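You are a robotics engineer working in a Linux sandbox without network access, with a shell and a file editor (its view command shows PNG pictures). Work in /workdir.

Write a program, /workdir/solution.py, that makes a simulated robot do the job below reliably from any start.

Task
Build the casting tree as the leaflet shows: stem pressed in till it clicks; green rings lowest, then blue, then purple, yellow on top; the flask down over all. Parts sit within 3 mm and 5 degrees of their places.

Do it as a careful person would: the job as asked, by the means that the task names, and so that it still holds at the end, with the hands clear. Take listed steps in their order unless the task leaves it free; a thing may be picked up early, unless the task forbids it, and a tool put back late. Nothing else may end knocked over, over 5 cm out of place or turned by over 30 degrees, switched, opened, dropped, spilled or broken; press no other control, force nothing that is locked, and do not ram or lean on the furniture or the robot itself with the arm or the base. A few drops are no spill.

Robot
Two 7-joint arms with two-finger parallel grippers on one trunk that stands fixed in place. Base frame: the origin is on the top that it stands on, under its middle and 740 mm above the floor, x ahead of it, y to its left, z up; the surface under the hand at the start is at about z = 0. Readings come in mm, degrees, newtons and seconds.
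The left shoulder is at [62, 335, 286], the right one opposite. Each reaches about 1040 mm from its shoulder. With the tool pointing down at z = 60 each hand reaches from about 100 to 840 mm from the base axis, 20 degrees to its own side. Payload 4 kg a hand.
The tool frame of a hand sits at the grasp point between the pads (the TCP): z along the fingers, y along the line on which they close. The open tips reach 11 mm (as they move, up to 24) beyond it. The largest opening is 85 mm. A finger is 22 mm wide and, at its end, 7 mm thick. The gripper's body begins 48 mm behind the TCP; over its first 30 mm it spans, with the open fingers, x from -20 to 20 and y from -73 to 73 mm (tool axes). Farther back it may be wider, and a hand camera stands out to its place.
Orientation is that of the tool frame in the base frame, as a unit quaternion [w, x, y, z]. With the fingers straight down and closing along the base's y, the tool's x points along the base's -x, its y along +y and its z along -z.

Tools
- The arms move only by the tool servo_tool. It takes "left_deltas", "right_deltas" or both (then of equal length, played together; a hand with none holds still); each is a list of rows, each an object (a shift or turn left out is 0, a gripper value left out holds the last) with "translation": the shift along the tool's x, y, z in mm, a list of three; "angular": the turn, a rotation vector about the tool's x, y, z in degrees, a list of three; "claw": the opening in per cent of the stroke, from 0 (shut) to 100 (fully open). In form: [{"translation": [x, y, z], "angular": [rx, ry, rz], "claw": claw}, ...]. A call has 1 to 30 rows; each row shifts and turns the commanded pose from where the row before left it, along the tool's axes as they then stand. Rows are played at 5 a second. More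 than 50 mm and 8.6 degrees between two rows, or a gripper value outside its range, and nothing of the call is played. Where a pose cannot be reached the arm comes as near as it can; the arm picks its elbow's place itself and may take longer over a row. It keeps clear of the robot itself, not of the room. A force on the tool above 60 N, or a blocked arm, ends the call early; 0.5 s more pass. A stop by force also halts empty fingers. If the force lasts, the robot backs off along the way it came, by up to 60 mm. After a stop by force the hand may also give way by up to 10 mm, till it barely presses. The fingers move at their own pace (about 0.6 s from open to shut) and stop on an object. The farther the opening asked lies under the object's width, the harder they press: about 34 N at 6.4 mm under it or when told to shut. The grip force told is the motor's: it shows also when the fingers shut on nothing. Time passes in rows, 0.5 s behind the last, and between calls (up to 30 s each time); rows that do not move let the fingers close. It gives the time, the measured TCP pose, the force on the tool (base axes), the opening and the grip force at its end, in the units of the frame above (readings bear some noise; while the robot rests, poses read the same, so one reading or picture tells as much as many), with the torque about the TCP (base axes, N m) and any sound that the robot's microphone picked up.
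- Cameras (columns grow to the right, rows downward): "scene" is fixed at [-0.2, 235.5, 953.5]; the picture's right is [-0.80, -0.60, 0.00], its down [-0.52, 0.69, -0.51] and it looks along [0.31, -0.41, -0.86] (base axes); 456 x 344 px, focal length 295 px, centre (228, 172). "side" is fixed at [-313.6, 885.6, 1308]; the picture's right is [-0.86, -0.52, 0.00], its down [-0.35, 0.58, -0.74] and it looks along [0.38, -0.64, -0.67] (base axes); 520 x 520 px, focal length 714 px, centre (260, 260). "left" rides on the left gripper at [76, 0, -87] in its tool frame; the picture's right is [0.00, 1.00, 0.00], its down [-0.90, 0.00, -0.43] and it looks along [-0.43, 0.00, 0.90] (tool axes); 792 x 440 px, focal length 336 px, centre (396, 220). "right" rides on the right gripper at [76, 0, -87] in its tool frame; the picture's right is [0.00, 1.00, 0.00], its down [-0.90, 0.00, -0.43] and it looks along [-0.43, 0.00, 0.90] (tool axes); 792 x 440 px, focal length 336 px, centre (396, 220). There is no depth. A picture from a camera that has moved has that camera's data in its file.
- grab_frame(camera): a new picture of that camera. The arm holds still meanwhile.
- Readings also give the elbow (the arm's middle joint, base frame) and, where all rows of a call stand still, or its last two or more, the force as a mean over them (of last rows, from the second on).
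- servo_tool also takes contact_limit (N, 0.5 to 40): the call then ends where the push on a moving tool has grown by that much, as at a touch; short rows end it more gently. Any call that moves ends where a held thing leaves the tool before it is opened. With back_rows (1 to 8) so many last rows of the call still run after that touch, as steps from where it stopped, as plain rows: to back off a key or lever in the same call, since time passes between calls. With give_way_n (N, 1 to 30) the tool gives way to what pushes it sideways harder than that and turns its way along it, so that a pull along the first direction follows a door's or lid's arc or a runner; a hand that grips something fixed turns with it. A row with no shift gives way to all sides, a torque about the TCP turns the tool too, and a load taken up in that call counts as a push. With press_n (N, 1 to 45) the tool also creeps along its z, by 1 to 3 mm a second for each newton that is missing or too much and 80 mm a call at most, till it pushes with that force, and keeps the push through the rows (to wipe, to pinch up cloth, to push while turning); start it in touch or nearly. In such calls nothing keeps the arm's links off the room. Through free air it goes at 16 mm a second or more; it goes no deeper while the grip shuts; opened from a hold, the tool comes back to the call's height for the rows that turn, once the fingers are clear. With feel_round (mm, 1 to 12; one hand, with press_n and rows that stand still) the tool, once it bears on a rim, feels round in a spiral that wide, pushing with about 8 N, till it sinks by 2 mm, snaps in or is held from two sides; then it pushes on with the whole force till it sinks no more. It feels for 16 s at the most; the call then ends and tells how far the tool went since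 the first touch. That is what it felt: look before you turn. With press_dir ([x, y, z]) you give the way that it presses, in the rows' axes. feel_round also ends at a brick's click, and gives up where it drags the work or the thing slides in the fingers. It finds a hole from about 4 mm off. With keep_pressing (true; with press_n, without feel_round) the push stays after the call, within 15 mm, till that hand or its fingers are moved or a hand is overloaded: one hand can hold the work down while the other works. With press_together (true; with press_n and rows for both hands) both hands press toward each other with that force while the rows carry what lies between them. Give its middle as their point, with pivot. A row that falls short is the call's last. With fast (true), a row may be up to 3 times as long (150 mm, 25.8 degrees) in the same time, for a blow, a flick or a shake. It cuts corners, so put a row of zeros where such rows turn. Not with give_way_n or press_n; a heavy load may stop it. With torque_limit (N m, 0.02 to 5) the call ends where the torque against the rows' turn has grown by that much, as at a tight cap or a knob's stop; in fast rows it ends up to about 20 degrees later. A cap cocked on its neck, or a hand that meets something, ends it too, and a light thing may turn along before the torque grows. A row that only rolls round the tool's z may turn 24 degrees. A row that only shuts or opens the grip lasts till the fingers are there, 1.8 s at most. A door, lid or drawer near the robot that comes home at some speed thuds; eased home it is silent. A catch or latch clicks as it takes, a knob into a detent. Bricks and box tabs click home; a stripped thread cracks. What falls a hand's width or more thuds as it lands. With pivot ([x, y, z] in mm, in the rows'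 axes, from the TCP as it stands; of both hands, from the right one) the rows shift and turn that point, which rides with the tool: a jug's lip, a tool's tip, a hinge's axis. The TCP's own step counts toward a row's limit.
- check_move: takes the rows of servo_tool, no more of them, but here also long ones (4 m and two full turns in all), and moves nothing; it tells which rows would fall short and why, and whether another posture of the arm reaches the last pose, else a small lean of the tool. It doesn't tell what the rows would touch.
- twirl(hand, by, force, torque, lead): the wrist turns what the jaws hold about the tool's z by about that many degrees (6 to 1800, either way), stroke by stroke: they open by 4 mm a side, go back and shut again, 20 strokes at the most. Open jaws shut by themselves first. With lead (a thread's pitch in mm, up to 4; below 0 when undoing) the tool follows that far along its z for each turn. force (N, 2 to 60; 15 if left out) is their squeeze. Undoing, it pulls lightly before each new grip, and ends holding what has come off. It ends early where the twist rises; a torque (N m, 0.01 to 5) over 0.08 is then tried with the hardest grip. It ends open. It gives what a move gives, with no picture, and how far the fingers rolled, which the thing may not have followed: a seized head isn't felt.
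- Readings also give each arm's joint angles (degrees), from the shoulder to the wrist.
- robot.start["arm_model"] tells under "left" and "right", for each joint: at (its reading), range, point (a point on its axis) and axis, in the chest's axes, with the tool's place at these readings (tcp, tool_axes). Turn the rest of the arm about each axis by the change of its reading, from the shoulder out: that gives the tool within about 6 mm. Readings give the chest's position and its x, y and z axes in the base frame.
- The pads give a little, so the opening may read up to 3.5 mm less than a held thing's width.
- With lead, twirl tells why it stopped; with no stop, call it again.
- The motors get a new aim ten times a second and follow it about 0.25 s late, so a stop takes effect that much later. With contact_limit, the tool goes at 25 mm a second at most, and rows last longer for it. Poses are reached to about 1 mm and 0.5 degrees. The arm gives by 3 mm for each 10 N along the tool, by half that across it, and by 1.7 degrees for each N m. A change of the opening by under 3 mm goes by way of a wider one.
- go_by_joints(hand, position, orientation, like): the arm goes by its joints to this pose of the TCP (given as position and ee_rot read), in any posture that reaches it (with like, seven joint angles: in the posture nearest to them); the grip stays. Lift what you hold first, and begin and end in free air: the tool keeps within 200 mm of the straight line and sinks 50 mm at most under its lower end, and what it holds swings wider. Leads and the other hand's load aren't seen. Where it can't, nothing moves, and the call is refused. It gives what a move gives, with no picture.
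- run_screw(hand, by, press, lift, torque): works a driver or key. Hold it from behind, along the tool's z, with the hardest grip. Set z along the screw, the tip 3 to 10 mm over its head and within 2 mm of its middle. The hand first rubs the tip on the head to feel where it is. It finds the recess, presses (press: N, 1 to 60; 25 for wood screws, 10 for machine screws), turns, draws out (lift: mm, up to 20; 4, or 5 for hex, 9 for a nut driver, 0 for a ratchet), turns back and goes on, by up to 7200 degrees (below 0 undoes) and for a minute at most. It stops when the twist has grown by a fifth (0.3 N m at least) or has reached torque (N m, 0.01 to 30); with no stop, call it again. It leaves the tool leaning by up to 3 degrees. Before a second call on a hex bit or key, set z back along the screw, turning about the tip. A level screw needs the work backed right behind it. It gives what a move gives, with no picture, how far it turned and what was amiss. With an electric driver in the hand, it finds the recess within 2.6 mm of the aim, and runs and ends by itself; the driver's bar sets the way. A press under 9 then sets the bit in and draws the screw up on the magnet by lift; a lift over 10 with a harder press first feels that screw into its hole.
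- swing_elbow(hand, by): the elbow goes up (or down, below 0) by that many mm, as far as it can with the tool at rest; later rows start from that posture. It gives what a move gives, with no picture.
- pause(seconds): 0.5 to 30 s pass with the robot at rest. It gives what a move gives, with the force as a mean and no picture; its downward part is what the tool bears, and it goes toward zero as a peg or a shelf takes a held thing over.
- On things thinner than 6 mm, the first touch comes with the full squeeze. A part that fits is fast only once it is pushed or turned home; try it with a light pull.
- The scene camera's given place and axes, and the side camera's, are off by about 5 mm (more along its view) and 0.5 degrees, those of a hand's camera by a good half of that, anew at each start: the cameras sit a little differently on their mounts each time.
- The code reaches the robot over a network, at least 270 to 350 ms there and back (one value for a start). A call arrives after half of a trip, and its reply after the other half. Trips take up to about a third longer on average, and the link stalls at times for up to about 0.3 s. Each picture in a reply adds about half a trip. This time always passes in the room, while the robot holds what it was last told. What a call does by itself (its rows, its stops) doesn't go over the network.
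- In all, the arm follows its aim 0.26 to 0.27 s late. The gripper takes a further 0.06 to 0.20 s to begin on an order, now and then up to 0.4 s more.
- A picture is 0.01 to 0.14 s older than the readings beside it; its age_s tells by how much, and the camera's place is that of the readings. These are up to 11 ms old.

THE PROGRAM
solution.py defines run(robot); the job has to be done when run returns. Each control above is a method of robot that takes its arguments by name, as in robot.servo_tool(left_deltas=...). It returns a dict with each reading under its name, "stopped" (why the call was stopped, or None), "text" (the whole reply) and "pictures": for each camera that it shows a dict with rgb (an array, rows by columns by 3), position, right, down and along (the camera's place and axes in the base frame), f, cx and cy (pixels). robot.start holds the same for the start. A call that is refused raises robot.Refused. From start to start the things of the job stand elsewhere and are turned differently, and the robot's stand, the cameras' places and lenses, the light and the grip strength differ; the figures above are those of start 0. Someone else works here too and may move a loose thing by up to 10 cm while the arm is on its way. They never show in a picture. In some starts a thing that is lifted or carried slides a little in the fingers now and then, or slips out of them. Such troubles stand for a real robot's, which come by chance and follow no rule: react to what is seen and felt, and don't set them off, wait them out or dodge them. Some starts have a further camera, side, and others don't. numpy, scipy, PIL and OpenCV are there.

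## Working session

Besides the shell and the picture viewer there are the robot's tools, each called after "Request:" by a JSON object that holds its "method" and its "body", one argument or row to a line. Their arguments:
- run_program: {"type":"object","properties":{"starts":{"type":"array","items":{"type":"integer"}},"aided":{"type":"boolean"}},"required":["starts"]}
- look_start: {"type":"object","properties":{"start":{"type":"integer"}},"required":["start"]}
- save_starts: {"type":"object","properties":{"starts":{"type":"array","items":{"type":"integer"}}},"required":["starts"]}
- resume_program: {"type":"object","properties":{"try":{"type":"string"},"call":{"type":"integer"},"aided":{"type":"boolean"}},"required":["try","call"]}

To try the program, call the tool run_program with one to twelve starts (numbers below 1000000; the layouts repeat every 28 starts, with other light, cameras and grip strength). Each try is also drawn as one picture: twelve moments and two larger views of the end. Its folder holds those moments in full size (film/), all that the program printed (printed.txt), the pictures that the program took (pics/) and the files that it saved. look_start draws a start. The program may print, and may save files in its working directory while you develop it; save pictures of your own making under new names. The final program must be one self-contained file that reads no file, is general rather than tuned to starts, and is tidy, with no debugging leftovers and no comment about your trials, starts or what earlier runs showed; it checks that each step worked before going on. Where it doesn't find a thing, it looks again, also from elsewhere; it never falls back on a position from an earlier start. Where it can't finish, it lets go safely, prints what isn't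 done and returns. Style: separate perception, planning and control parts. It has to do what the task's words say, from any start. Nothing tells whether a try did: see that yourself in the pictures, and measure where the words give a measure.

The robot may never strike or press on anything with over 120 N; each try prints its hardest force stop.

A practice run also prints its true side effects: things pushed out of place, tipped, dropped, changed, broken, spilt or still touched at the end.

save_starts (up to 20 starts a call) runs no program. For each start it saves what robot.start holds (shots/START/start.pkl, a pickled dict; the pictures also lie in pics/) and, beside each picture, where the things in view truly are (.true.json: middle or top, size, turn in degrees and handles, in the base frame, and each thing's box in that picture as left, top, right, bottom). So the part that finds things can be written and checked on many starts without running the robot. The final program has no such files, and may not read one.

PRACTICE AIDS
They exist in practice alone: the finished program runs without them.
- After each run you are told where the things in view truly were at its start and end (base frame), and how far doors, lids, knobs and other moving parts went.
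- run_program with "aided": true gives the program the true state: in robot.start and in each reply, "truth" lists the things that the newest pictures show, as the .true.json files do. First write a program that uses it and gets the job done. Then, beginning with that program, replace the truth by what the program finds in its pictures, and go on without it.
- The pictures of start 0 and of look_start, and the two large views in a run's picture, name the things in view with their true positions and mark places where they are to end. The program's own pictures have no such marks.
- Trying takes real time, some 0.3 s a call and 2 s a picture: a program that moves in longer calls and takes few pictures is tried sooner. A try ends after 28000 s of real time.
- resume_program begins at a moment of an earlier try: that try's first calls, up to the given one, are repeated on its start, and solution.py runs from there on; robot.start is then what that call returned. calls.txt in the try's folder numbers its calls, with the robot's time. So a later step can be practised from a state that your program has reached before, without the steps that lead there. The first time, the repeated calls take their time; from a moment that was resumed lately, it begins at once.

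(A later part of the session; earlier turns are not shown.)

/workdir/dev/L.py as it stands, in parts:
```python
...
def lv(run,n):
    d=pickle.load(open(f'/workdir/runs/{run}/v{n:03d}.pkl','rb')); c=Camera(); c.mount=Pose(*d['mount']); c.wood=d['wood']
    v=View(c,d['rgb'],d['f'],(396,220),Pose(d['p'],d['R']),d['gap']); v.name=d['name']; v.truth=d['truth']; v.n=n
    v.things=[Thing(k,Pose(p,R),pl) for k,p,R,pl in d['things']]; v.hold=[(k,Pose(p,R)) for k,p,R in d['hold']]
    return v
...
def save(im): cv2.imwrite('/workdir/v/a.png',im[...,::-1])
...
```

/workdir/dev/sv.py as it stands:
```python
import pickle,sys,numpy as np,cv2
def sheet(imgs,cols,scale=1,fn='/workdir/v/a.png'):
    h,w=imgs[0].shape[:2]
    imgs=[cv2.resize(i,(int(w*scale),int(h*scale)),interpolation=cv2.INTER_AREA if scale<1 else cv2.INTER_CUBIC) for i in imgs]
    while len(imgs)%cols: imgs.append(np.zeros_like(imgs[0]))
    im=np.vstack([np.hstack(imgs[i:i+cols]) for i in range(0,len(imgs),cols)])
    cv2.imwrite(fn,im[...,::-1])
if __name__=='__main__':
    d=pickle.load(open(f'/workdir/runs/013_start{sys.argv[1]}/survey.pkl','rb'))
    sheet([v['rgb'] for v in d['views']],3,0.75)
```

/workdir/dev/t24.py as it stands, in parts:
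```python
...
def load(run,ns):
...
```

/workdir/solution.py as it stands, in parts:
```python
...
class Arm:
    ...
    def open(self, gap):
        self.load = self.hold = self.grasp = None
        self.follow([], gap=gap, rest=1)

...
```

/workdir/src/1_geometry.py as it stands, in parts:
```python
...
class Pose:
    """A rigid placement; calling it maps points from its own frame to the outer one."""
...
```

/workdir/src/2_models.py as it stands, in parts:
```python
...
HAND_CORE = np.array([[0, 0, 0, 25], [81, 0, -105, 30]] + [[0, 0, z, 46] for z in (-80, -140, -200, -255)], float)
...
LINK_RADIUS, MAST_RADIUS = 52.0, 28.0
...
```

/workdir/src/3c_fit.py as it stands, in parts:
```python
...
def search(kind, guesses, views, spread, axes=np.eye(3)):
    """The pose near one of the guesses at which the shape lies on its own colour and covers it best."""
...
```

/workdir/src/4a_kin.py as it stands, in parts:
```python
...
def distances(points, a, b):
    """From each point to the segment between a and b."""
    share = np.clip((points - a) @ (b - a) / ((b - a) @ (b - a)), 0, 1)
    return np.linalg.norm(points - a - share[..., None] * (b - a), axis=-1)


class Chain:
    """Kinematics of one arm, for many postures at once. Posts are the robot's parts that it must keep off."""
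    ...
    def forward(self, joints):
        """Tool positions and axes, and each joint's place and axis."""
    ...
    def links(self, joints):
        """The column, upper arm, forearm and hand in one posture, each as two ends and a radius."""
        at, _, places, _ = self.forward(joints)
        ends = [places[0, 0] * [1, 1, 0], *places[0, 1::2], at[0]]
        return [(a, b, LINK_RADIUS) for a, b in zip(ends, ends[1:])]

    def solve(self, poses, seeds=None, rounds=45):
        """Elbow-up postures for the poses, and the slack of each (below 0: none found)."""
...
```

```bash
cd /workdir; cat src/3d_bench.py src/log.py; cat dev/L.py dev/dry.py
```

```text
# ======================================================================================
# Perception: what is known about the bench
# ======================================================================================

class Thing:
    """A part of the job. Its place is "loose", "held", "built" (where it belongs) or "askew" (badly built in)."""

    def __init__(self, kind, pose, place="loose"):
        self.kind, self.pose, self.place = kind, pose, place
        self.home, self.tries = None, 0

    @property
    def skin(self):
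        return self.pose(SHAPES[self.kind].skin)

    @property
    def lying(self):
        return self.pose.axis[2] < 0.55


class Bench:
    """The things that have been found, and the heights of whatever else stands around."""

    def __init__(self, things=(), heights=None):
        self.things, self.heights = list(things), heights
        self.unconfirmed = []

    def without(self, thing):
        return Bench([other for other in self.things if other is not thing], self.heights)

    def all(self, kind, place=None):
        return [thing for thing in self.things if thing.kind == kind and place in (None, thing.place)]

    def one(self, kind):
        return next(iter(self.all(kind)), None)

    def missing(self):
        return [kind for kind, count in COUNTS.items() if len(self.all(kind)) < count]

    def times_unconfirmed(self, pose):
        """How often a closer look has failed to show a thing that seemed to be here."""
        return sum(np.linalg.norm(pose.p - place) < 20 for place in self.unconfirmed)

    def take_stock(self, views):
        """Finds anew all that is neither built in nor held."""
        self.things = [thing for thing in self.things if thing.place != "loose"]
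        for kind in self.missing():
            wanted = COUNTS[kind] - len(self.all(kind))
            fits = find_rings(kind, views, wanted) if kind in RINGS else FINDERS[kind](views)
            fits = [found for found in fits if found.quality > (0.25 if kind in RINGS else 0.4)]
            fits.sort(key=lambda found: 0.15 * self.times_unconfirmed(found.pose) - found.quality)
            self.things += [Thing(kind, found.pose, "built" if kind == "base" else "loose") for found in fits[:wanted]]
        flask = self.one("flask")
        self.heights = ndimage.grey_opening(ndimage.grey_closing(carve(views, flask and flask.pose), 3), 2)
        ground = bench_grid(CELL)[..., :2]
        shoulders = np.linalg.norm(np.abs(ground) - [50, 320], axis=-1) < 130
        self.heights[shoulders] = self.heights[shoulders].clip(0, RACK_TOP + 1)
        for thing in self.things:
            self.clear_under(thing)

    def clear_under(self, thing):
        """Takes a known thing out of the heights, as its own shape describes it better."""
        if thing.place == "held":
            return
        skin = thing.skin
        if thing.kind in RINGS:
            racked = not thing.lying and abs(thing.pose.p[2] - RACKED_HEIGHT) < 4
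            spots, reach, level = (thing.pose.p[None], 80, RACK_TOP + 1) if racked else (skin, 9, skin[:, 2].min())
            level = min(level, RACK_TOP + 1) * (level > 5)
        else:
            spots, reach, level = np.r_[skin, np.linspace(skin.mean(0), skin[::7], 6).reshape(-1, 3)], 16, 0
        near = cKDTree(spots[:, :2]).query(bench_grid(CELL)[..., :2], distance_upper_bound=reach)[0] < reach
        near &= (self.heights < skin[:, 2].max() + 80) | (thing.kind in ("flask", "base"))
        self.heights[near] = self.heights[near].clip(0, level)


def free_spots(bench, thing):
    """Places on the bench with much room around, away from the things that are still to be reached."""
    ground = bench_grid(CELL)
    others = [other for other in bench.things if other is not thing]
    room = np.minimum(ndimage.distance_transform_edt(np.pad(bench.heights == 0, 1))[1:-1, 1:-1] * CELL,
                      cKDTree(np.concatenate([other.skin[::5, :2] for other in others])).query(ground[..., :2])[0])
    needed = [other.pose.p[:2] for other in others if other.place == "loose" or other.kind == "base"]
    score = room.clip(0, 110) + 0.3 * cKDTree(needed).query(ground[..., :2])[0].clip(0, 260)
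    way = np.linalg.norm((ground - thing.pose.p)[..., :2], axis=-1)
    handy = np.all(np.abs(ground[..., :2] - [340, -140]) < [200, 345], -1) & ((way > 110) | (thing.place == "held"))
    return peaks(ground, (score - 0.06 * way) * handy * (room > (75 if thing.kind == "flask" else 45)), 12, 0, 4)


GOOD = 0.45


def locate(thing, views):
    """The fit of a loose thing in close views, if it is still about where it was."""
    slack = np.array([3, 3, 1, 3, 3, 8.0] if thing.pose.axis[2] < 0.98 else [3, 3, 0.5, 1, 1, 8.0])
    slack[5] *= thing.kind != "flask"
    found = fit(thing.kind, thing.pose, views, slack, reaches=(6, 4, 2, 1.5, 1.5))
    if thing.kind in RINGS and thing.place == "loose" and (found.quality < 0.65 or thing.lying):
        resting = ring_at(thing.kind, thing.pose.p, views, 5)
        found = resting if resting.quality > found.quality - 0.1 * thing.lying else found
    good = found.quality > (0.3 if thing.kind == "flask" else GOOD)
    return found if good and np.linalg.norm(found.pose.p - thing.pose.p) < 9 else None


def has_gone(flask, view):
    """Whether the picture shows the flask's place well, but not the flask."""
    if view.pose.inverse()(flask.pose(SHAPES["flask"].corners))[:, 2].min() < 40:
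        return False
    shown = len(outline_edges("flask", flask.pose, view, 2)[0])
    return shown > 170 and fit("flask", flask.pose, [view], RESTING * [2, 2, 2, 2, 2, 0]).quality < 0.22


def locate_held(kind, hold, view):
    """The fit of a held thing, as its pose in the tool frame. It may have slid or swung between the pads."""
    expected, axes = view.tool @ hold, view.tool.R
    if kind == "flask":
        best = fit(kind, expected, [view], np.array([4, 1, 3, 1.5, 3, 0]), axes, reaches=(14, 8, 4, 2, 1.5, 1.5))
    else:
        slack = np.array([1.5, 0.3, 1.5, 3, 5, 3] if kind in RINGS else [1.5, 0.3, 1.5, 1, 3, 5])
        best = fit(kind, expected, [view], slack, axes, reaches=(6, 4, 2, 1.5, 1.5))
        for wider in (2.5, 5):
            if best.quality < 0.65:
                spread = slack * [wider, 1, wider, 2, wider, 2]
                start = search(kind, [expected], [view], spread, axes)
                other = fit(kind, expected, [view], spread, axes, start)
                best = other if other.quality > best.quality + 0.05 else best
    return best._replace(pose=view.tool.inverse() @ best.pose)


def seated(home, kind):
    """How a ring rests in its socket: those on the side sag outward in the play that they have."""
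    outward = 0 if kind == "yellow" else np.sign(home.R[2, 1])
    return home @ Pose(-UP * PEG_TIP, turn(EAST * 5 * outward)) @ Pose(UP * (PEG_TIP + 0.3))


def judge_ring(kind, home, views):
    """The fit of a ring that was put into its socket, and whether it sits right."""
    expected = seated(home, kind)
    found = fit(kind, expected, views, np.array([1, 1, 1, 3, 3, 5]), expected.R, reaches=(5, 3, 1.5, 1.5))
    if found.quality < 0.55:
        spread = np.array([3, 3, 4, 6, 6, 25])
        other = fit(kind, search(kind, [expected], views, spread, expected.R), views, spread, expected.R)
        found = other if other.quality > found.quality + 0.1 else found
    offset = min((expected.offset_to(found.pose @ spun(yaw)) for yaw in (0, 180)), key=lambda o: abs(o[5]))
    return found, abs(offset[2]) < 2.2 and np.linalg.norm(offset[:2]) < 4.5 and abs(offset[5]) < 3.5




# ---- development logging (not part of the final program)
import pickle, time, traceback
np.set_printoptions(suppress=True, precision=2, linewidth=200)
_F = open("log.txt", "w"); _B = []; _N = [0]; _T0 = time.time()
def _log(*a):
    t = max(x.reading["time"] for x in _B[0].arms) if _B else 0
    print(f"[{t:6.1f} {time.time() - _T0:5.0f}]", *a, file=_F, flush=True)
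def _ps(p): return f"{p.p.round(1)} ax{p.axis.round(3)} yaw{heading(p.R[:, 0]):.1f}"
def _wrap(owner, name, after=None, before=None):
    d = globals() if owner is None else None
    raw = d[name] if d else owner.__dict__[name]; static = isinstance(raw, staticmethod); f = raw.__func__ if static else raw
    def g(*a, **k):
        if before: before(*a, **k)
        r = f(*a, **k)
        if after: after(r, *a, **k)
        return r
    if d: d[name] = g
    else: setattr(owner, name, staticmethod(g) if static else g)
_wrap(Builder, "__init__", lambda r, b, robot: _B.append(b))
_ids = {}
def _saved(v, cam, *a):
    _N[0] += 1; v.n = _N[0]
    pickle.dump(dict(rgb=v.rgb, f=v.focal, p=v.tool.p, R=v.tool.R, gap=v.gap, name=[x.name for x in _B[0].arms if x.camera is cam][0],
                     mount=(cam.mount.p, cam.mount.R), wood=cam.wood, truth=_ids.get('truth'),
                     things=[(t.kind, t.pose.p, t.pose.R, t.place) for t in _B[0].bench.things],
                     hold=[(x.load.kind, x.hold.p, x.hold.R) for x in _B[0].arms if x.load]), open(f"v{v.n:03d}.pkl", "wb"))
_wrap(Camera, "view", _saved)
_NAMES = {'signet ring pattern': 'green', 'plain band pattern': 'blue', 'claw ring pattern': 'purple', 'crest ring pattern': 'yellow', 'wax stem': 'stem', 'casting flask': 'flask'}
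def _true(kind, pose):
    up = {'stem': 51.5, 'flask': 76, 'blue': 9.9}.get(kind, 8.7); c = pose(-UP * up)
    T = [t for t in _ids.get('truth') or [] if _NAMES.get(t['name']) == kind]
    if not T: return ''
    t = min(T, key=lambda t: np.linalg.norm(t['centre'] - c))
    return f"TRUE d{(c - t['centre']).round(1)} yaw{t['yaw']:.0f} tilt{t['tilt']} (mine {angle_between(pose.axis, UP):.1f})"
def _stock(r, b, views):
    _log("STOCK missing", b.missing(), [(t.kind, t.pose.p.round().tolist()) for t in b.things if t.place == 'loose' or t.kind == 'base'])
    pickle.dump(([(t.kind, t.pose.p, t.pose.R, t.place) for t in b.things], b.heights), open(f"bench{_N[0]:03d}.pkl", "wb"))
_wrap(Bench, "take_stock", _stock)
_wrap(None, "calibrate", lambda r, v: _log("CAL", CAMERA_MOUNT.offset_to(v[0].camera.mount), v[0].camera.wood))
_wrap(Builder, "choose", lambda r, b, k: _log("CHOOSE", r[0].kind, r[0].pose.p.round(), r[1].arm.name, f"cost {r[1].cost:.1f}", "hold", _ps(r[1].grip.hold), "to", r[1].target.p.round(), r[2]))
_wrap(None, "locate", lambda r, t, v: _log(" locate", v[0].n, t.kind, r and (f"q{r.quality:.2f}", (r.pose.p - t.pose.p).round(1).tolist(), round(r.pose.apart(t.pose)[1], 1), _true(t.kind, r.pose))))
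_wrap(None, "locate_held", lambda r, k, h, v: _log(" held", v.n, f"q{r.quality:.2f} gap{v.gap}", "d", (r.pose.p - h.p).round(1), turn_vector(r.pose.R @ h.R.T).round(1), _true(k, v.tool @ r.pose)))
_wrap(None, "judge_ring", lambda r, k, h, v: _log(" judge", v[0].n, k, f"q{r[0].quality:.2f}", r[1], seated(h, k).offset_to(r[0].pose).round(1), _true(k, r[0].pose)))
_wrap(Builder, "line_up", lambda r, b, arm, t, *a: _log(" lineup", (r.p - t.p).round(2)))
_wrap(Builder, "push_in", lambda r, arm, t, *a: _log(" push left", round(r, 1), "off", t.offset_to(arm.pose @ arm.hold).round(1), "F", (arm.force @ t.R).round(1), ))
_wrap(Builder, "measure_tree", lambda r, b, arm, s: _log(" tree", _ps(s.pose), _true('stem', s.pose)))
_wrap(Builder, "travel", lambda r, b, arm, g, gap, high: high or _log("  at", arm.name, g.p.round(), "q", arm.joints.round().astype(int), "elbow", arm.sense("elbow").round().astype(int)))
_wrap(Arm, "creep", lambda r, arm, g, lead: _log("  creep", g.offset_to(arm.pose).round(1)))
_wrap(None, "has_gone", lambda r, f, v: r and _log(" GONE", v.n))
_wrap(Arm, "shut", lambda r, arm: _log(" shut", arm.gap, arm.force.round(1)))
_wrap(Arm, "_take", lambda r, arm, reply: (reply["stopped"] or reply.get("heard")) and _log("   reply", "touch" if "as was asked" in str(reply["stopped"]) else str(reply["stopped"])[:200], reply.get("heard"), arm.pose.p, arm.force))
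_wrap(Trouble, "__init__", before=lambda e, m: _log("TROUBLE", m)) if "__init__" in Trouble.__dict__ else setattr(Trouble, "__init__", lambda e, m: (Exception.__init__(e, m), _log("TROUBLE", m))[0])
def _cap(b):
    if max(x.reading["time"] for x in b.arms) > _LIMIT: raise Stuck("dev time cap")
_LIMIT = 2300
_wrap(Builder, "step", before=_cap)
_wrap(Arm, "lift_elbow", before=lambda a: setattr(a, "_e", (a.sense("elbow"), a.reading["time"], a.pose)), after=lambda r, a: a.reading["time"] > a._e[1] and _log("  elbow", a._e[0].round(), a.sense("elbow").round(), f"{a.reading['time'] - a._e[1]:.1f}s", np.round(a._e[2].apart(a.pose), 1)))
_wrap(Arm, "go_by_joints", lambda r, a, g: _log("  BY JOINTS"))
_wrap(Builder, "check_flask", lambda r, b, a, f: _log(" flask ok", _true("flask", f.pose)))
_run = run
class _Spy:
    def __init__(s, r): s.r = r
    def __getattr__(s, k): return getattr(s.r, k)
    def grab_frame(s, **k):
        r = s.r.grab_frame(**k); _ids['truth'] = r.get('truth'); return r
def run(robot):
    pickle.dump({k: v for k, v in robot.start.items() if k != 'pictures'}, open("start.pkl", "wb"))
    try: _run(_Spy(robot))
    except Exception: _log(traceback.format_exc()); print(traceback.format_exc()[-600:])
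    _log("END")
"""loads logged views of a run"""
from S import *
_cams={}
def lv(run,n):
    d=pickle.load(open(f'/workdir/runs/{run}/v{n:03d}.pkl','rb')); c=Camera(); c.mount=Pose(*d['mount']); c.wood=d['wood']
    v=View(c,d['rgb'],d['f'],(396,220),Pose(d['p'],d['R']),d['gap']); v.name=d['name']; v.truth=d['truth']; v.n=n
    v.things=[Thing(k,Pose(p,R),pl) for k,p,R,pl in d['things']]; v.hold=[(k,Pose(p,R)) for k,p,R in d['hold']]
    return v
def over(v,items,sc=2,crop=None):
    im=cv2.resize(v.rgb,None,fx=sc,fy=sc,interpolation=cv2.INTER_CUBIC)
    for k,pose,col in items:
        try: P,n=outline(SHAPES[k],pose,v,1.0)
        except Exception: continue
        for p in np.round((v.project(pose(P))+0.5)*sc-0.5).astype(int):
            if 0<=p[0]<im.shape[1] and 0<=p[1]<im.shape[0]: im[p[1],p[0]]=col
    if crop: im=im[crop[1]*sc:crop[3]*sc,crop[0]*sc:crop[2]*sc]
    return im
def save(im): cv2.imwrite('/workdir/v/a.png',im[...,::-1])
def bench_at(run,v):
    fs=[f for f in sorted(glob.glob(f'/workdir/runs/{run}/bench*.pkl')) if int(f[-7:-4])<=v.n]
    return Bench(v.things,pickle.load(open(fs[-1],'rb'))[1])
"""dry run: perfect kinematic robot, perception mocked"""
import S
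from S import *
from t9 import bench_of
class Fake:
    class Refused(Exception): pass
    def __init__(s,st):
        s.start=st; s.r=dict(st); s.ch={n:Chain(st['arm_model'][n],st['chest position']) for n in('left','right')}; s.p={}; s.t=0; s.short=0
        for n in s.ch:
            w,x,y,z=st[n+'_ee_rot']; s.p[n]=Pose(st[n+'_position'],Rotation.from_quat([x,y,z,w]).as_matrix())
    def out(s,stop=None,heard=None):
        for n,p in s.p.items():
            x,y,z,w=Rotation.from_matrix(p.R).as_quat(); s.r[n+'_position']=p.p; s.r[n+'_ee_rot']=[w,x,y,z]
        s.t+=0.9; s.r.update(stopped=stop,heard=heard,time=s.t); return dict(s.r)
    def swing_elbow(s,hand,by): s.swung=getattr(s,'swung',0)+1; return s.out()
    def pause(s,seconds): s.t+=seconds; return s.out()
    def servo_tool(s,contact_limit=None,**k):
        (key,rows),=k.items(); n=key[:-7]; arm=[a for a in s.b.arms if a.name==n][0]; assert 1<=len(rows)<=30
        stop=heard=None
        for r in rows:
            d,a=np.linalg.norm(r['translation']),np.linalg.norm(r['angular']); assert d<=50 and a<=8.6,(d,a)
            s.t+=max(.2,d/25 if contact_limit else 0)
            s.p[n]=s.p[n].nudged(np.r_[r['translation'],r['angular']])
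            if 'claw' in r:
                g=r['claw']*.85
                if g==0: g=WIDTHS[min((t for t in s.b.bench.things if t.kind!='base'),key=lambda t:np.linalg.norm(t.skin-s.p[n]([0,0,17]),axis=1).min()).kind]
                s.r[n+'_finger_gap']=g
            if d>6 or a>1:
                q,sl=s.ch[n].solve([s.p[n]],np.array(s.r[n+'_joint angles']),10); s.r[n+'_joint angles']=q[0]; s.short+=sl[0]<0
            if contact_limit and arm.load:
                at=s.p[n]@arm.hold
                if any(np.linalg.norm(at.p-h.p)<3 and (at.p-h.p)@h.axis<0 for h,_ in homes(s.b.bench,arm.load.kind)): stop,heard='as was asked','snap'; break
                if at(SHAPES[arm.load.kind].skin)[:,2].min()<0: stop='as was asked'; break
        return s.out(stop,heard)
def dry(s,bench=None,hook=None):
    b,st=bench or bench_of(s); rb=Fake(st); B=Builder(rb); rb.b=B; t0=time.time(); out=[]
    S.Arm.look=lambda a:a.settle(); S.calibrate=lambda v:None
    def stock(self,views):
        if not self.things: self.things,self.heights=b.things,b.heights
    S.Bench.take_stock=stock; S.locate=lambda t,v:Fit(t.pose,1,0); S.locate_held=lambda k,h,v:Fit(h,1,0); S.fit=lambda k,p,*a,**kw:Fit(p,1,0)
    S.judge_ring=lambda k,h,v:(Fit(h,1,0),True); S.has_gone=lambda f,v:False
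    S.ring_at=lambda k,pl,v,r:Fit(spun(heading(B.last.pose.axis)+90,np.r_[pl[:2],LYING[k][1]])@Pose(R=turn(EAST*LYING[k][0])),1,0)
    ch=B.choose
    def choose(k):
        r=ch(k); B.last=r[0]; out.append(f"{r[0].kind[0]}{r[1].arm.name[0]}{r[1].cost:.0f}{'' if r[2] else '*'}"); return r
    B.choose=choose
    if hook: hook(B)
    try: B.build()
    except Stuck as e: print('STUCK',e)
    B.withdraw(); print(s,' '.join(out),'short',rb.short,'sim',round(rb.t),'cpu',round(time.time()-t0),flush=True)
if __name__=='__main__':
    for s in map(int,sys.argv[1:]): dry(s)
```

```bash
cd /workdir/dev; export OMP_NUM_THREADS=1 OPENBLAS_NUM_THREADS=1; cat S.py; cat ../src/3b_calib.py | sed -n 1,124p; cat ../solution.py | tail -45; cat > t40.py <<'E'
import pickle,re,collections
D,st=pickle.load(open('/workdir/runs/019_start9/chk.pkl','rb'))
print(len(D))
c=collections.Counter()
for n,rows,txt,oj,j in D:
    c[re.sub(r'[-\d.]+','#',txt)[:300]]+=1
for k,v in c.most_common(12): print(v,k,'\n')
E
python3 t40.py
```

```text
"""loads the source parts and survey data"""
import glob,pickle,sys,time,os
import numpy as np
np.set_printoptions(suppress=True,precision=2,linewidth=170)
for _f in sorted(glob.glob('/workdir/src/[0-9]*.py')): exec(compile(open(_f).read(),_f,'exec'))
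from sv import sheet
STARTS=(2,3,6,7,8,10,11,12,18,23,25,27)
def survey(s,cal=True):
    d=pickle.load(open(f'/workdir/runs/013_start{s}/survey.pkl','rb')); cams={n:Camera() for n in('left','right')}; V=[]; T={}
    for v in d['views']:
        w=View(cams[v['name']],v['rgb'],v['f'],(396,220),Pose(v['p'],v['R']),v['gap']); w.name=v['name']; V.append(w)
        for t in v['truth']: T[(t['name'],tuple(np.round(np.array(t['centre'])/6)))]=t
    fn=f'/workdir/dev/cal{s}.pkl'
    if cal and os.path.exists(fn):
        for n,(p,R,w) in pickle.load(open(fn,'rb')).items(): cams[n].mount=Pose(p,R); cams[n].wood=w
    else:
        for n in cams: calibrate([v for v in V if v.name==n])
        pickle.dump({n:(c.mount.p,c.mount.R,c.wood) for n,c in cams.items()},open(fn,'wb'))
    return V,list(T.values()),d['start']
KIND={'signet ring pattern':'green','plain band pattern':'blue','claw ring pattern':'purple','crest ring pattern':'yellow','wax stem':'stem','casting flask':'flask'}
def tpose(t):
    k=KIND[t['name']]; c=np.array(t['centre']); R=turn(UP*t['yaw'])@turn(EAST*t['tilt'])
    up={'stem':51.5,'flask':76}.get(k,9 if k!='blue' else 10)
    return k,Pose(c+R[:,2]*up,R)
def draw(v,shape,pose,sc=4,pad=12,col=(0,255,0),size=None):
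    uv=v.project(pose(shape.corners)); lo=np.floor(uv.min(0)-pad).astype(int); hi=(uv.max(0)+pad).astype(int)
    if size: sc=size/max(hi-lo); c=(lo+hi)/2; lo=c-size/sc/2; W=(size,size)
    else: W=tuple(((hi-lo)*sc).astype(int))
    im=cv2.warpAffine(v.rgb,np.array([[sc,0,-lo[0]*sc],[0,sc,-lo[1]*sc]],float),W,flags=cv2.INTER_CUBIC)
    P,n=outline(shape,pose,v,1.0)
    for p in np.round((v.project(pose(P))-lo)*sc).astype(int):
        if 0<=p[0]<im.shape[1] and 0<=p[1]<im.shape[0]: im[p[1],p[0]]=col
    return im
def old(f,name,_c={}):
    """a start-0 close-up"""
    d=pickle.load(open('/workdir/runs/'+f+'.pkl','rb')); L=d['last']
    if name not in _c:
        _c[name]=Camera()
        fs=sorted(glob.glob(f'/workdir/runs/007_start0/{name[0]}[0-9]*.pkl')); vs=[]
        for g in fs[:8]:
            e=pickle.load(open(g,'rb')); vs.append(_c[name].view(e['pic'],np.array(e['last'][name+'_position']),e['last'][name+'_finger_gap']))
        calibrate(vs); print(name,CAMERA_MOUNT.offset_to(_c[name].mount),_c[name].wood)
    v=_c[name].view(d['pic'],np.array(L[name+'_position']),L[name+'_finger_gap']); v.truth=d['reply'].get('truth'); return v
# ======================================================================================
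# Perception: outlines, and the calibration of a camera
# ======================================================================================

def outline(shape, pose, view, spacing=1.5):
    """Points on the shape's outline (in its own frame), with their outward directions in the picture."""
    pixels = view.project(pose(shape.corners))
    low = pixels.min(0).clip(-50, 900) - 4
    pixels = pixels - low
    size = (pixels.max(0).clip(4, 1000) + 4).astype(int) * 3
    ends = np.cumsum([len(piece) for piece in shape.pieces])
    parts = np.split(pixels, ends[:-1])
    filled = paint(np.zeros(size[::-1], np.uint8), [3 * part for part in parts])
    hulls = [cv2.convexHull(part.astype(np.float32), returnPoints=False)[:, 0] + end - len(part)
             for part, end in zip(parts, ends)]
    a, b = np.concatenate(hulls), np.concatenate([np.roll(hull, -1) for hull in hulls])
    along = pixels[b] - pixels[a]
    lengths = np.linalg.norm(along, axis=1).clip(1e-6)
    run = np.r_[0, np.cumsum(lengths)]
    marks = np.arange(spacing / 2, run[-1], spacing)
    side = np.searchsorted(run, marks) - 1
    share = ((marks - run[side]) / lengths[side])[:, None]
    normals = along[side, ::-1] * [1, -1] / lengths[side, None]
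    points = shape.corners[a[side]] * (1 - share) + shape.corners[b[side]] * share
    beyond = (view.project(pose(points)) - low)[:, None] + normals[:, None] * np.array([[0.6], [1.5], [2.5]])
    outer = sample(filled, np.round(3 * beyond)).max(1) == 0
    return points[outer], normals[outer]


def find_edges(view, tint, pixels, normals, reach):
    """Where the tint falls off along each normal (without a tint: where the colour changes), and if clearly."""
    steps = np.arange(-reach - 2, reach + 2.01, 0.5)
    profile = sample(view.image if tint is None else tint, pixels[:, None] + normals[:, None] * steps[:, None])
    profile = np.log(profile + 15) if tint is None else profile
    fall = np.lib.stride_tricks.sliding_window_view(profile, 9, axis=1) @ np.sign(4 - np.arange(9)) / 4
    if tint is None:
        fall = np.tanh(4 * np.linalg.norm(fall, axis=-1)) * 0.6
    best = np.argmax(fall - 0.15 * np.abs(steps[4:-4]) / reach, 1)
    offsets = steps[4:-4][best]
    for _ in range(2):
        across = offsets[:, None] + np.arange(-1.75, 1.76, 0.25)
        colours = sample(view.image, pixels[:, None] + normals[:, None] * across[..., None])
        colours -= colours[:, -1:].copy()
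        contrast = np.linalg.norm(colours[:, 0], axis=1)
        inner = np.einsum("ijk,ik->ij", colours, colours[:, 0]) / contrast.clip(1)[:, None] ** 2
        offsets = offsets + np.clip((inner[:, 1:-1].sum(1) + 0.5) * 0.25 - 1.75, -1, 1)
    clear = (fall[np.arange(len(best)), best] > 0.35) & (contrast > 10)
    return pixels + normals * offsets[:, None], clear


def settle(errors, change, slack, softness, trusted=True):
    """One round of robust least squares. Slack is the plausible size of each unknown."""
    error = errors(change)
    J = np.array([errors(change + step) - error for step in 0.01 * np.eye(len(change))]).T / 0.01
    for _ in range(6):
        weights = trusted / (1 + (error / softness) ** 2)
        information = (J.T * weights) @ J + np.diag(slack ** -2.0)
        step = -np.linalg.solve(information, J.T @ (weights * error) + change / slack ** 2)
        change, error = change + step, error + J @ step
    return change, error, np.sqrt(np.diag(np.linalg.inv(information)))


def match_views(views):
    """Pairs of pixels that show the same spot in two views, as (view, pixels, view, pixels)."""
    sift, features, pairs = cv2.SIFT_create(1500, contrastThreshold=0.015, enable_precise_upscale=True), [], []
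    for view in views:
        mask = cv2.erode(view.unhidden, np.ones((15, 15))).astype(np.uint8)
        spots, marks = sift.detectAndCompute(cv2.cvtColor(view.rgb, cv2.COLOR_RGB2GRAY), mask)
        if len(spots) > 20:
            features.append((view, np.array([spot.pt for spot in spots]), marks))
    for (a, spots_a, marks_a), (b, spots_b, marks_b) in itertools.combinations(features, 2):
        good = [m for m, other in cv2.BFMatcher().knnMatch(marks_a, marks_b, k=2) if m.distance < 0.72 * other.distance]
        if len(good) > 5:
            pair = a, spots_a[[m.queryIdx for m in good]], b, spots_b[[m.trainIdx for m in good]]
            miss, points, sine = cross_rays(*pair)
            keep = (np.abs(miss) < 7) & (sine > 0.08) & (np.abs(points[:, 2] - 130) < 155)
            if keep.sum() > 5:
                pairs.append((a, pair[1][keep], b, pair[3][keep]))
    return pairs


def cross_rays(a, pixels_a, b, pixels_b):
    """By how many pixels the rays miss each other, where they come nearest, and the sine between them."""
    rays_a, rays_b, base = a.rays(pixels_a), b.rays(pixels_b), b.pose.p - a.pose.p
    normals = np.cross(rays_a, rays_b)
    sine = np.linalg.norm(normals, axis=-1).clip(1e-6)
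    reach = (np.cross(base, rays_b) * normals).sum(-1) / sine ** 2
    points = a.pose.p + rays_a * reach[..., None]
    distance = np.hypot(reach, np.linalg.norm(points - b.pose.p, axis=-1))
    return normals @ base / sine * a.focal / distance, points, sine


def pad_edges(view, reach):
    """Points of the open pads (base frame), their normals in the picture, and where they are seen."""
    points, normals = outline(pad_shape(view.gap), view.tool, view)
    keep = ((np.abs(points[:, 1]) < view.gap / 2 + 1) & (points[:, 2] > -22)) | (points[:, 2] > 3)
    points, normals = view.tool(points[keep]), normals[keep]
    found, clear = find_edges(view, view.darkness, view.project(points), normals, reach)
    return view, points[clear], normals[clear], found[clear]


def calibrate(views):
    """Learns a camera's mount from how its views fit together and show the pads, and the bench's colour."""
    camera, pairs, change = views[0].camera, match_views(views), np.zeros(6)

    def errors(change):
        camera.mount = CAMERA_MOUNT.nudged(change)
        misses = [cross_rays(*pair)[0] * min(1, (25 / len(pair[1])) ** 0.5) * 1.5 for pair in pairs]
        edges = [((view.project(points) - found) * normals).sum(1) * 0.5 for view, points, normals, found in pads]
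        return np.concatenate(misses + edges + [np.zeros(1)])

    for reach, softness in ((0, 2.0), (0, 0.6), (12, 0.8), (6, 0.6), (3, 0.4), (1.5, 0.4)):
        pads = [pad_edges(view, reach) for view in views if reach]
        change = settle(errors, change, np.array([6, 6, 6, 0.6, 0.6, 0.6]), softness)[0]
        camera.mount = CAMERA_MOUNT.nudged(change)
    grid = np.stack(np.meshgrid(np.arange(60, 520, 8), np.arange(-450, 250, 8), 0.0), -1).reshape(-1, 3)
    colours = np.concatenate([sample(view.image, view.project(grid[view.shows(grid)])) for view in views])
    warm = (colours[:, 0] > 1.25 * colours[:, 2]) & (colours[:, 0] > 40) & (colours[:, 0] < 250)
    camera.wood = np.median(colours[warm], 0)
    for view in views:
        view.maps.clear()
        vars(view).pop("unhidden", None)


                if arm.load:
                    self.free_hands()
            with contextlib.suppress(Trouble, self.robot.Refused):
                if arm.load:
                    arm.move(arm.aim.shifted(-UP * arm.aim.p[2]), step=5, touch=2 + 4 * (arm.load.kind == "flask"))
                    self.let_go(arm, arm.pose @ arm.hold, "loose")
                if arm.busy:
                    self.park(arm)


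def holds_load(arm):
    return abs(arm.gap - WIDTHS[arm.load.kind]) < 0.7 * WIDTHS[arm.load.kind]


def run(robot):
    builder = Builder(robot)
    try:
        builder.build()
        print("The casting tree is built.")
    except Stuck as reason:
        print(f"Not finished, as {reason}. Still to be built in: {', '.join(builder.undone())}.")
    builder.withdraw()

import pickle
def rows_of(aim, poses):
    track=[aim]+poses
    return [{"translation": s[:3].round(4).tolist(), "angular": s[3:].round(4).tolist()} for s in (a.offset_to(b) for a,b in zip(track,track[1:]))]
def run(robot):
    b=Builder(robot); R,L=b.arms; rng=np.random.default_rng(int(abs(L.pose.p[1])*10)); out=[]
    for arm in (L,R):
        b.go(arm,pointing_down([330,-50,300],-arm.side*90),31,True)
        other=R if arm is L else L
        n=0
        while n<170:
            goal=pointing_down([rng.uniform(20,300),rng.uniform(-340,0),rng.uniform(50,110)],rng.uniform(0,360),rng.uniform(-15,40))
            way=[goal,aloft(goal)]
            q,s=arm.chain.solve(way)
            if s.min()<0 or s.min()>45: continue
            rows=plan_route(None,arm.chain,arm.joints,arm.aim,aloft(goal),hand_balls(31),45)
            if rows is None: continue
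            rows=rows[:-1]+straight(rows[-1],goal,45); k=int(np.ceil(len(rows)/28)); rows=rows[::-1][::k][::-1]
            try: r=robot.check_move(**{f'{arm.name}_deltas':rows_of(arm.aim,rows)})
            except robot.Refused as e: r={'text':'REFUSED '+str(e)}
            out.append((arm.name,[(p.p,p.R) for p in rows],r['text'],other.joints,arm.joints)); n+=1
    pickle.dump((out,{k: v for k, v in robot.start.items() if k != 'pictures'}),open('chk.pkl','wb'))
340
315 every row is in reach 

3 left hand would fall short: row #, #, # (row #: the arm would meet the other arm; short by # mm and # degrees; no clear posture reaches the last pose from here; it does with the tool turned by [#, #, #] degrees about the base axes) 

3 left hand would fall short: row #, #, #, #, #, # (row #: the arm would meet the other arm; short by # mm and # degrees; no clear posture reaches the last pose from here; it does with the tool turned by [#, #, #] degrees about the base axes) 

3 left hand would fall short: row # (row #: the arm would meet the robot's body; short by # mm and # degrees; no clear posture reaches the last pose from here) 

2 left hand would fall short: row #, #, #, #, # (row #: the arm would meet the other arm; short by # mm and # degrees; no clear posture reaches the last pose from here; it does with the tool turned by [#, #, #] degrees about the base axes) 

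2 left hand would fall short: row #, #, #, # (row #: the arm would meet the other arm; short by # mm and # degrees; no clear posture reaches the last pose from here; it does with the tool turned by [#, #, #] degrees about the base axes) 

2 left hand would fall short: row #, # (row #: the arm would meet the other arm; short by # mm and # degrees; another posture of the arm reaches the last pose) 

2 left hand would fall short: row #, # (row #: the arm would meet the other arm; short by # mm and # degrees; no clear posture reaches the last pose from here; it does with the tool turned by [#, #, #] degrees about the base axes) 

1 left hand would fall short: row #, #, # (row #: the arm would meet the other arm; short by # mm and # degrees; another posture of the arm reaches the last pose) 

1 left hand would fall short: row #, #, #, #, # (row #: the arm would meet the other arm; short by # mm and # degrees; another posture of the arm reaches the last pose) 

1 left hand would fall short: row # (row #: the arm would meet the other arm; short by # mm and # degrees; no clear posture reaches the last pose from here; it does with the tool turned by [#, #, #] degrees about the base axes) 

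1 left hand would fall short: row # (row #: the arm would meet the other arm; short by # mm and # degrees; another posture of the arm reaches the last pose) 
```

```bash
cd /workdir/dev; export OMP_NUM_THREADS=1 OPENBLAS_NUM_THREADS=1; cat > t41.py <<'E'
from S import *
import re
D,st=pickle.load(open('/workdir/runs/019_start9/chk.pkl','rb'))
ch={n:Chain(st['arm_model'][n],st['chest position']) for n in('left','right')}
for n,o in (('left','right'),('right','left')):
    print(n, ch[n].posts[1])
for n,rows,txt,oj,j in D:
    o='right' if n=='left' else 'left'
    c=ch[n]; c.posts=c.posts[:2]+ch[o].links(oj)
    poses=[Pose(p,R) for p,R in rows]; q=j; rooms=[];qs=[]
    for p in poses:
        q=c.solve([p],q,14)[0][0]; qs.append(q)
    at,R,places,_=c.forward(np.array(qs))
    fore=np.linspace(places[:,3],places[:,5],6,axis=1)
    pts=np.concatenate([fore,at[:,None]+HAND_CORE[:,:3]@R.transpose(0,2,1)],1); rad=np.r_[np.full(6,LINK_RADIUS),HAND_CORE[:,3]]
    room=np.array([distances(pts,a,b)-rad-r for a,b,r in c.posts])  # post,row,pt
    bad='short' in txt
    m=room.min()
    if bad or m<25:
        k=np.unravel_index(room.argmin(),room.shape)
        first=int(re.search(r'row (\d+)',txt).group(1)) if bad else 0
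        s=''
        if bad:
            kk=np.unravel_index(room[:,first-1].argmin(),room[:,0].shape); s=f"first {first}/{len(poses)} room {room[:,first-1].min():.0f} post{kk[0]} pt{kk[1]} at{poses[first-1].p.round()} "+re.search(r'meet the (\w+)|: (\w+ \w+ \w+)',txt[txt.find('(row'):]).group(0)+' '+re.search(r'short by [\d.]+',txt).group(0)
        print(n[0],'BAD' if bad else 'ok ',f"min {m:.0f} post{k[0]} row{k[1]+1} pt{k[2]}",poses[-1].p.round(),s)
E
python3 t41.py
```

```text
left (array([ 60.1, 330. ,   0. ]), array([ 55.9, 333.3, 285.7]), 52.0)
right (array([  60.1, -330. ,    0. ]), array([  60.8, -335.3,  285.7]), 52.0)
l ok  min 25 post3 row18 pt5 [ 170. -247.  100.] 
l BAD min 8 post2 row17 pt7 [ 156. -327.   66.] first 15/17 room 8 post3 pt7 at[ 162. -321.  210.] : the arm would short by 21.0
l BAD min 1 post3 row9 pt8 [  22. -244.  108.] first 10/15 room 6 post3 pt8 at[  46. -242.  320.] : the arm would short by 23.0
l BAD min 2 post3 row17 pt7 [  20. -214.   53.] first 23/25 room 17 post3 pt8 at[  20. -214.  230.] : the arm would short by 67.0
l ok  min 23 post3 row10 pt5 [ 275. -306.   70.] 
l ok  min 17 post3 row19 pt7 [ 183. -259.   97.] 
l BAD min 7 post3 row12 pt5 [ 124. -249.   77.] first 9/13 room 9 post3 pt5 at[ 124. -249.  238.] : the arm would short by 14.0
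l BAD min 5 post3 row14 pt5 [ 180. -291.   53.] first 14/16 room 5 post3 pt5 at[ 180. -291.  230.] : the arm would short by 13.0
l BAD min -0 post3 row8 pt5 [ 155. -283.   87.] first 10/13 room 3 post3 pt5 at[ 155. -283.  203.] : the arm would short by 39.0
l BAD min 13 post3 row13 pt5 [ 123. -237.   76.] first 9/13 room 17 post3 pt5 at[ 123. -237.  237.] : the arm would short by 8.0
l BAD min -7 post3 row9 pt5 [ 178. -293.   81.] first 9/11 room -7 post3 pt5 at[ 178. -293.  165.] : the arm would short by 19.0
l ok  min 6 post3 row12 pt5 [ 172. -149.  108.] 
l BAD min 4 post3 row16 pt7 [ 141. -195.  100.] first 17/18 room 6 post3 pt7 at[ 141. -195.  187.] : the arm would short by 20.0
l ok  min 3 post0 row28 pt7 [  25. -144.   92.] 
l BAD min -3 post3 row20 pt5 [ 130. -244.   54.] first 20/25 room -3 post3 pt5 at[ 130. -244.  275.] : the arm would short by 12.0
l ok  min 22 post3 row16 pt7 [ 183. -269.   60.] 
l BAD min 6 post2 row28 pt8 [  87. -241.   96.] first 27/28 room 7 post2 pt8 at[  87. -241.  185.] : the arm would short by 66.0
l ok  min 2 post3 row16 pt7 [ 146. -266.   64.] 
l ok  min 13 post0 row28 pt7 [118. -36.  62.] 
l ok  min 2 post3 row26 pt5 [ 194. -299.   78.] 
l ok  min 0 post3 row26 pt5 [  59. -130.   79.] 
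l ok  min 18 post0 row22 pt2 [  41. -191.   72.] 
l BAD min 20 post0 row13 pt8 [ 58. -31.  71.] first 13/13 room 20 post0 pt8 at[ 58. -31.  71.] : the arm would short by 26.0
l ok  min 20 post3 row28 pt5 [ 26. -64.  94.] 
l ok  min 18 post0 row24 pt5 [ 156. -119.   98.] 
l ok  min 25 post3 row18 pt11 [ 141. -194.   76.] 
l ok  min 5 post3 row7 pt5 [  30. -178.   89.] 
l ok  min 11 post3 row7 pt5 [133. -83.  83.] 
l ok  min 6 post3 row19 pt7 [ 162. -263.   79.] 
l BAD min 0 post3 row13 pt5 [ 161. -260.   60.] first 13/15 room 0 post3 pt5 at[ 161. -260.  228.] : the arm would short by 6.0
l BAD min 4 post0 row28 pt8 [51. -6. 87.] first 28/28 room 4 post0 pt8 at[51. -6. 87.] : the arm would short by 31.0
l BAD min 15 post0 row18 pt8 [63. -1. 61.] first 18/18 room 15 post0 pt8 at[63. -1. 61.] : the arm would short by 15.0
l BAD min -3 post3 row20 pt11 [ 202. -332.   88.] first 23/23 room -2 post3 pt5 at[ 202. -332.   88.] : the arm would short by 14.0
l BAD min 4 post2 row19 pt8 [  56. -230.   57.] first 14/19 room 12 post3 pt8 at[  56. -230.  275.] : the arm would short by 31.0
l ok  min 18 post3 row26 pt5 [ 205. -309.   66.] 
l BAD min -1 post3 row10 pt5 [ 156. -327.  104.] first 10/13 room -1 post3 pt5 at[ 156. -327.  217.] : the arm would short by 6.0
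l BAD min 24 post0 row22 pt7 [ 53. -58.  65.] first 22/22 room 24 post0 pt7 at[ 53. -58.  65.] : the arm would short by 4.0
l BAD min -2 post3 row13 pt7 [  48. -207.   50.] first 17/18 room 10 post2 pt7 at[  48. -207.  140.] : the arm would short by 41.0
l BAD min 0 post3 row18 pt5 [ 123. -240.   93.] first 14/18 room 8 post3 pt5 at[ 123. -240.  243.] : the arm would short by 8.0
l BAD min 1 post2 row16 pt7 [ 104. -231.   86.] first 15/16 room 2 post3 pt7 at[ 104. -231.  164.] : the arm would short by 53.0
r ok  min 11 post0 row20 pt5 [150.  -6.  69.] 
r ok  min 17 post0 row28 pt7 [ 30. -57. 109.] 
r ok  min 17 post0 row27 pt7 [ 68. -52.  54.] 
r ok  min 11 post0 row22 pt7 [103. -56.  95.] 
r ok  min 1 post0 row17 pt5 [ 38. -82. 100.] 
r ok  min 8 post0 row21 pt7 [ 33. -84.  86.] 
r ok  min 17 post0 row13 pt4 [108. -87.  54.] 
r BAD min -44 post0 row11 pt5 [  24. -131.   65.] first 11/19 room -44 post0 pt5 at[  49. -100.  297.] : the arm would short by 20.0
r BAD min 20 post0 row28 pt6 [ 52. -25.  91.] first 28/28 room 20 post0 pt6 at[ 52. -25.  91.] : the arm would short by 13.0
r ok  min 17 post0 row18 pt7 [ 57. -77.  66.] 
r BAD min 18 post0 row28 pt8 [ 20. -72.  93.] first 28/28 room 18 post0 pt8 at[ 20. -72.  93.] : the arm would short by 11.0
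r ok  min 3 post0 row16 pt5 [  22. -109.   65.] 
```

```bash
cd /workdir/dev; export OMP_NUM_THREADS=1 OPENBLAS_NUM_THREADS=1; cat t31.py t36.py; python3 t36.py; ls ../runs | tail -30
```

```text
from L import *
for run in sys.argv[1:]:
    first=None
    for f in sorted(glob.glob(f'/workdir/runs/{run}/v[0-9]*.pkl')):
        n=int(f[-7:-4]); v=lv(run,n)
        if not v.hold or v.hold[0][0]!='flask': first=None; continue
        if first is None: first=v.hold[0][1]; print('grasp',first.p,first.axis)
        r=locate_held('flask',first,v); P=v.tool@r.pose
        T=[t for t in v.truth or [] if t['name']=='casting flask']
        c=P(-UP*76); b=P(-UP*152)
        print(run,n,f'z{v.tool.p[2]:.0f} gap{v.gap} q{r.quality:.2f}','d',r.pose.p-first.p,turn_vector(r.pose.R@first.R.T),'doubt',r.doubt[:5],'bottom(tool)',r.pose(-UP*152)[:2].round(1), T and ('err',(c-T[0]['centre']).round(1),T[0]['tilt'],round(angle_between(P.axis,UP),1)))
        if n>135: break
from L import *
ims=[]
for n in (109,110,111,112):
    v=lv('018_start6',n); r=locate_held('flask',v.hold[0][1],v); P=v.tool@r.pose
    im=over(v,[('flask',P,(0,255,0))],1)
    for p in v.project(P(circle(RIM_RADIUS,0,100))).round().astype(int):
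        if 0<=p[0]<792 and 0<=p[1]<440: im[p[1],p[0]]=(255,0,255)
    ims.append(im)
save(np.vstack([np.hstack(ims[:2]),np.hstack(ims[2:])]))
013_start23
013_start25
013_start27
013_start3
013_start6
013_start7
013_start8
014_start0
015_start0
015_start2
015_start3
015_start7
016_start0
016_start2
016_start3
016_start7
017_start7
018_start0
018_start1
018_start13
018_start14
018_start18
018_start23
018_start3
018_start4
018_start5
018_start6
018_start7
018_start9
019_start9
```

View /workdir/v/a.png

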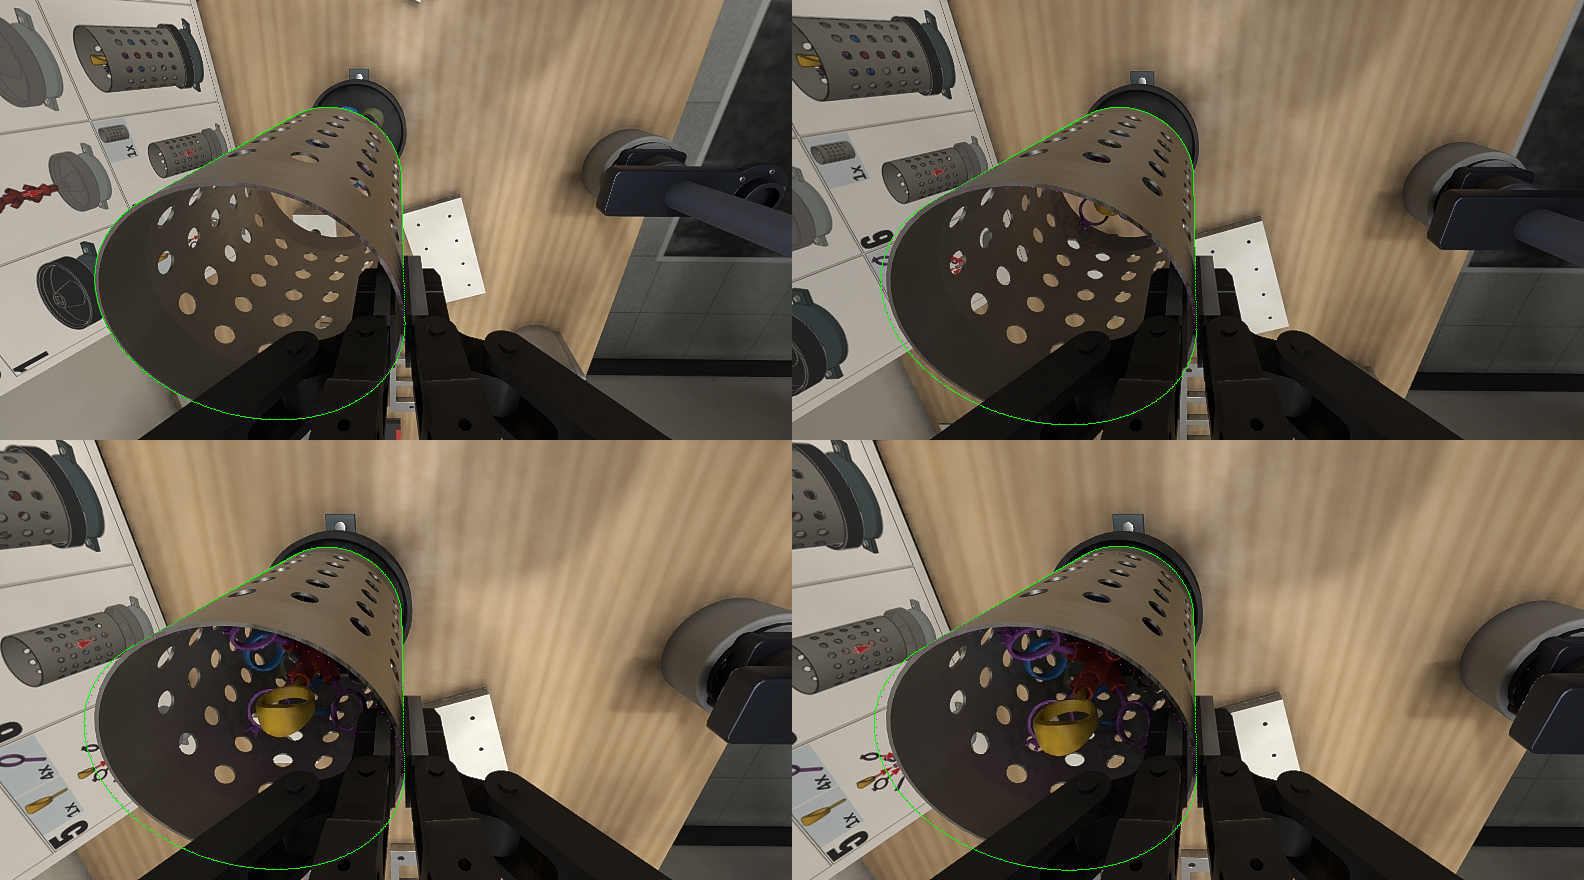

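```bash
cd /workdir/dev; export OMP_NUM_THREADS=1 OPENBLAS_NUM_THREADS=1; cat > t42.py <<'E'
from L import *
import json
idx={}
for run in sorted(glob.glob('/workdir/runs/018_*')):
    run=os.path.basename(run); L=[]
    for f in sorted(glob.glob(f'/workdir/runs/{run}/v[0-9]*.pkl')):
        d=pickle.load(open(f,'rb'))
        if d['hold'] and d['hold'][0][0]=='flask': L.append(int(f[-7:-4]))
    idx[run]=L
json.dump(idx,open('flaskviews.json','w')); print(idx)
ims=[]
for run,L in idx.items():
    if len(L)<3: continue
    for n in (L[0],L[-1]):
        v=lv(run,n); im=v.rgb if v.hold[0][1].p[1]<0 else v.rgb[:,::-1]
        ims.append(cv2.resize(im[150:420,70:330],None,fx=1.15,fy=1.15,interpolation=cv2.INTER_CUBIC))
while len(ims)%6: ims.append(ims[0]*0)
save(np.vstack([np.hstack(ims[i:i+6]) for i in range(0,len(ims),6)]))
E
python3 t42.py
```

```text
{'018_start0': [97, 98, 99, 100], '018_start1': [76, 77, 78, 79, 80, 81, 82, 83], '018_start13': [86, 87, 88, 89], '018_start14': [96, 97, 98, 99, 100, 101, 102, 103, 104, 105, 106, 107], '018_start18': [92, 93, 94, 95, 96, 97, 98, 99, 100, 101, 102, 103, 104, 105, 106, 142, 143, 144, 145], '018_start23': [79, 80, 81, 82, 83, 84, 85, 86, 87, 88, 89, 90, 91, 92, 93, 112, 113, 114, 115, 116, 117, 118, 119], '018_start3': [90, 91, 92, 93], '018_start4': [102, 103, 104, 105], '018_start5': [97, 98, 99, 100, 101, 102, 103, 104], '018_start6': [108, 109, 110, 111, 112, 113, 114, 115, 116, 117, 118, 119, 120, 121, 122, 141, 142, 143, 144, 145, 146, 147, 148, 149, 150, 151, 152, 153, 154, 155], '018_start7': [152, 153, 154, 155], '018_start9': []}
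```

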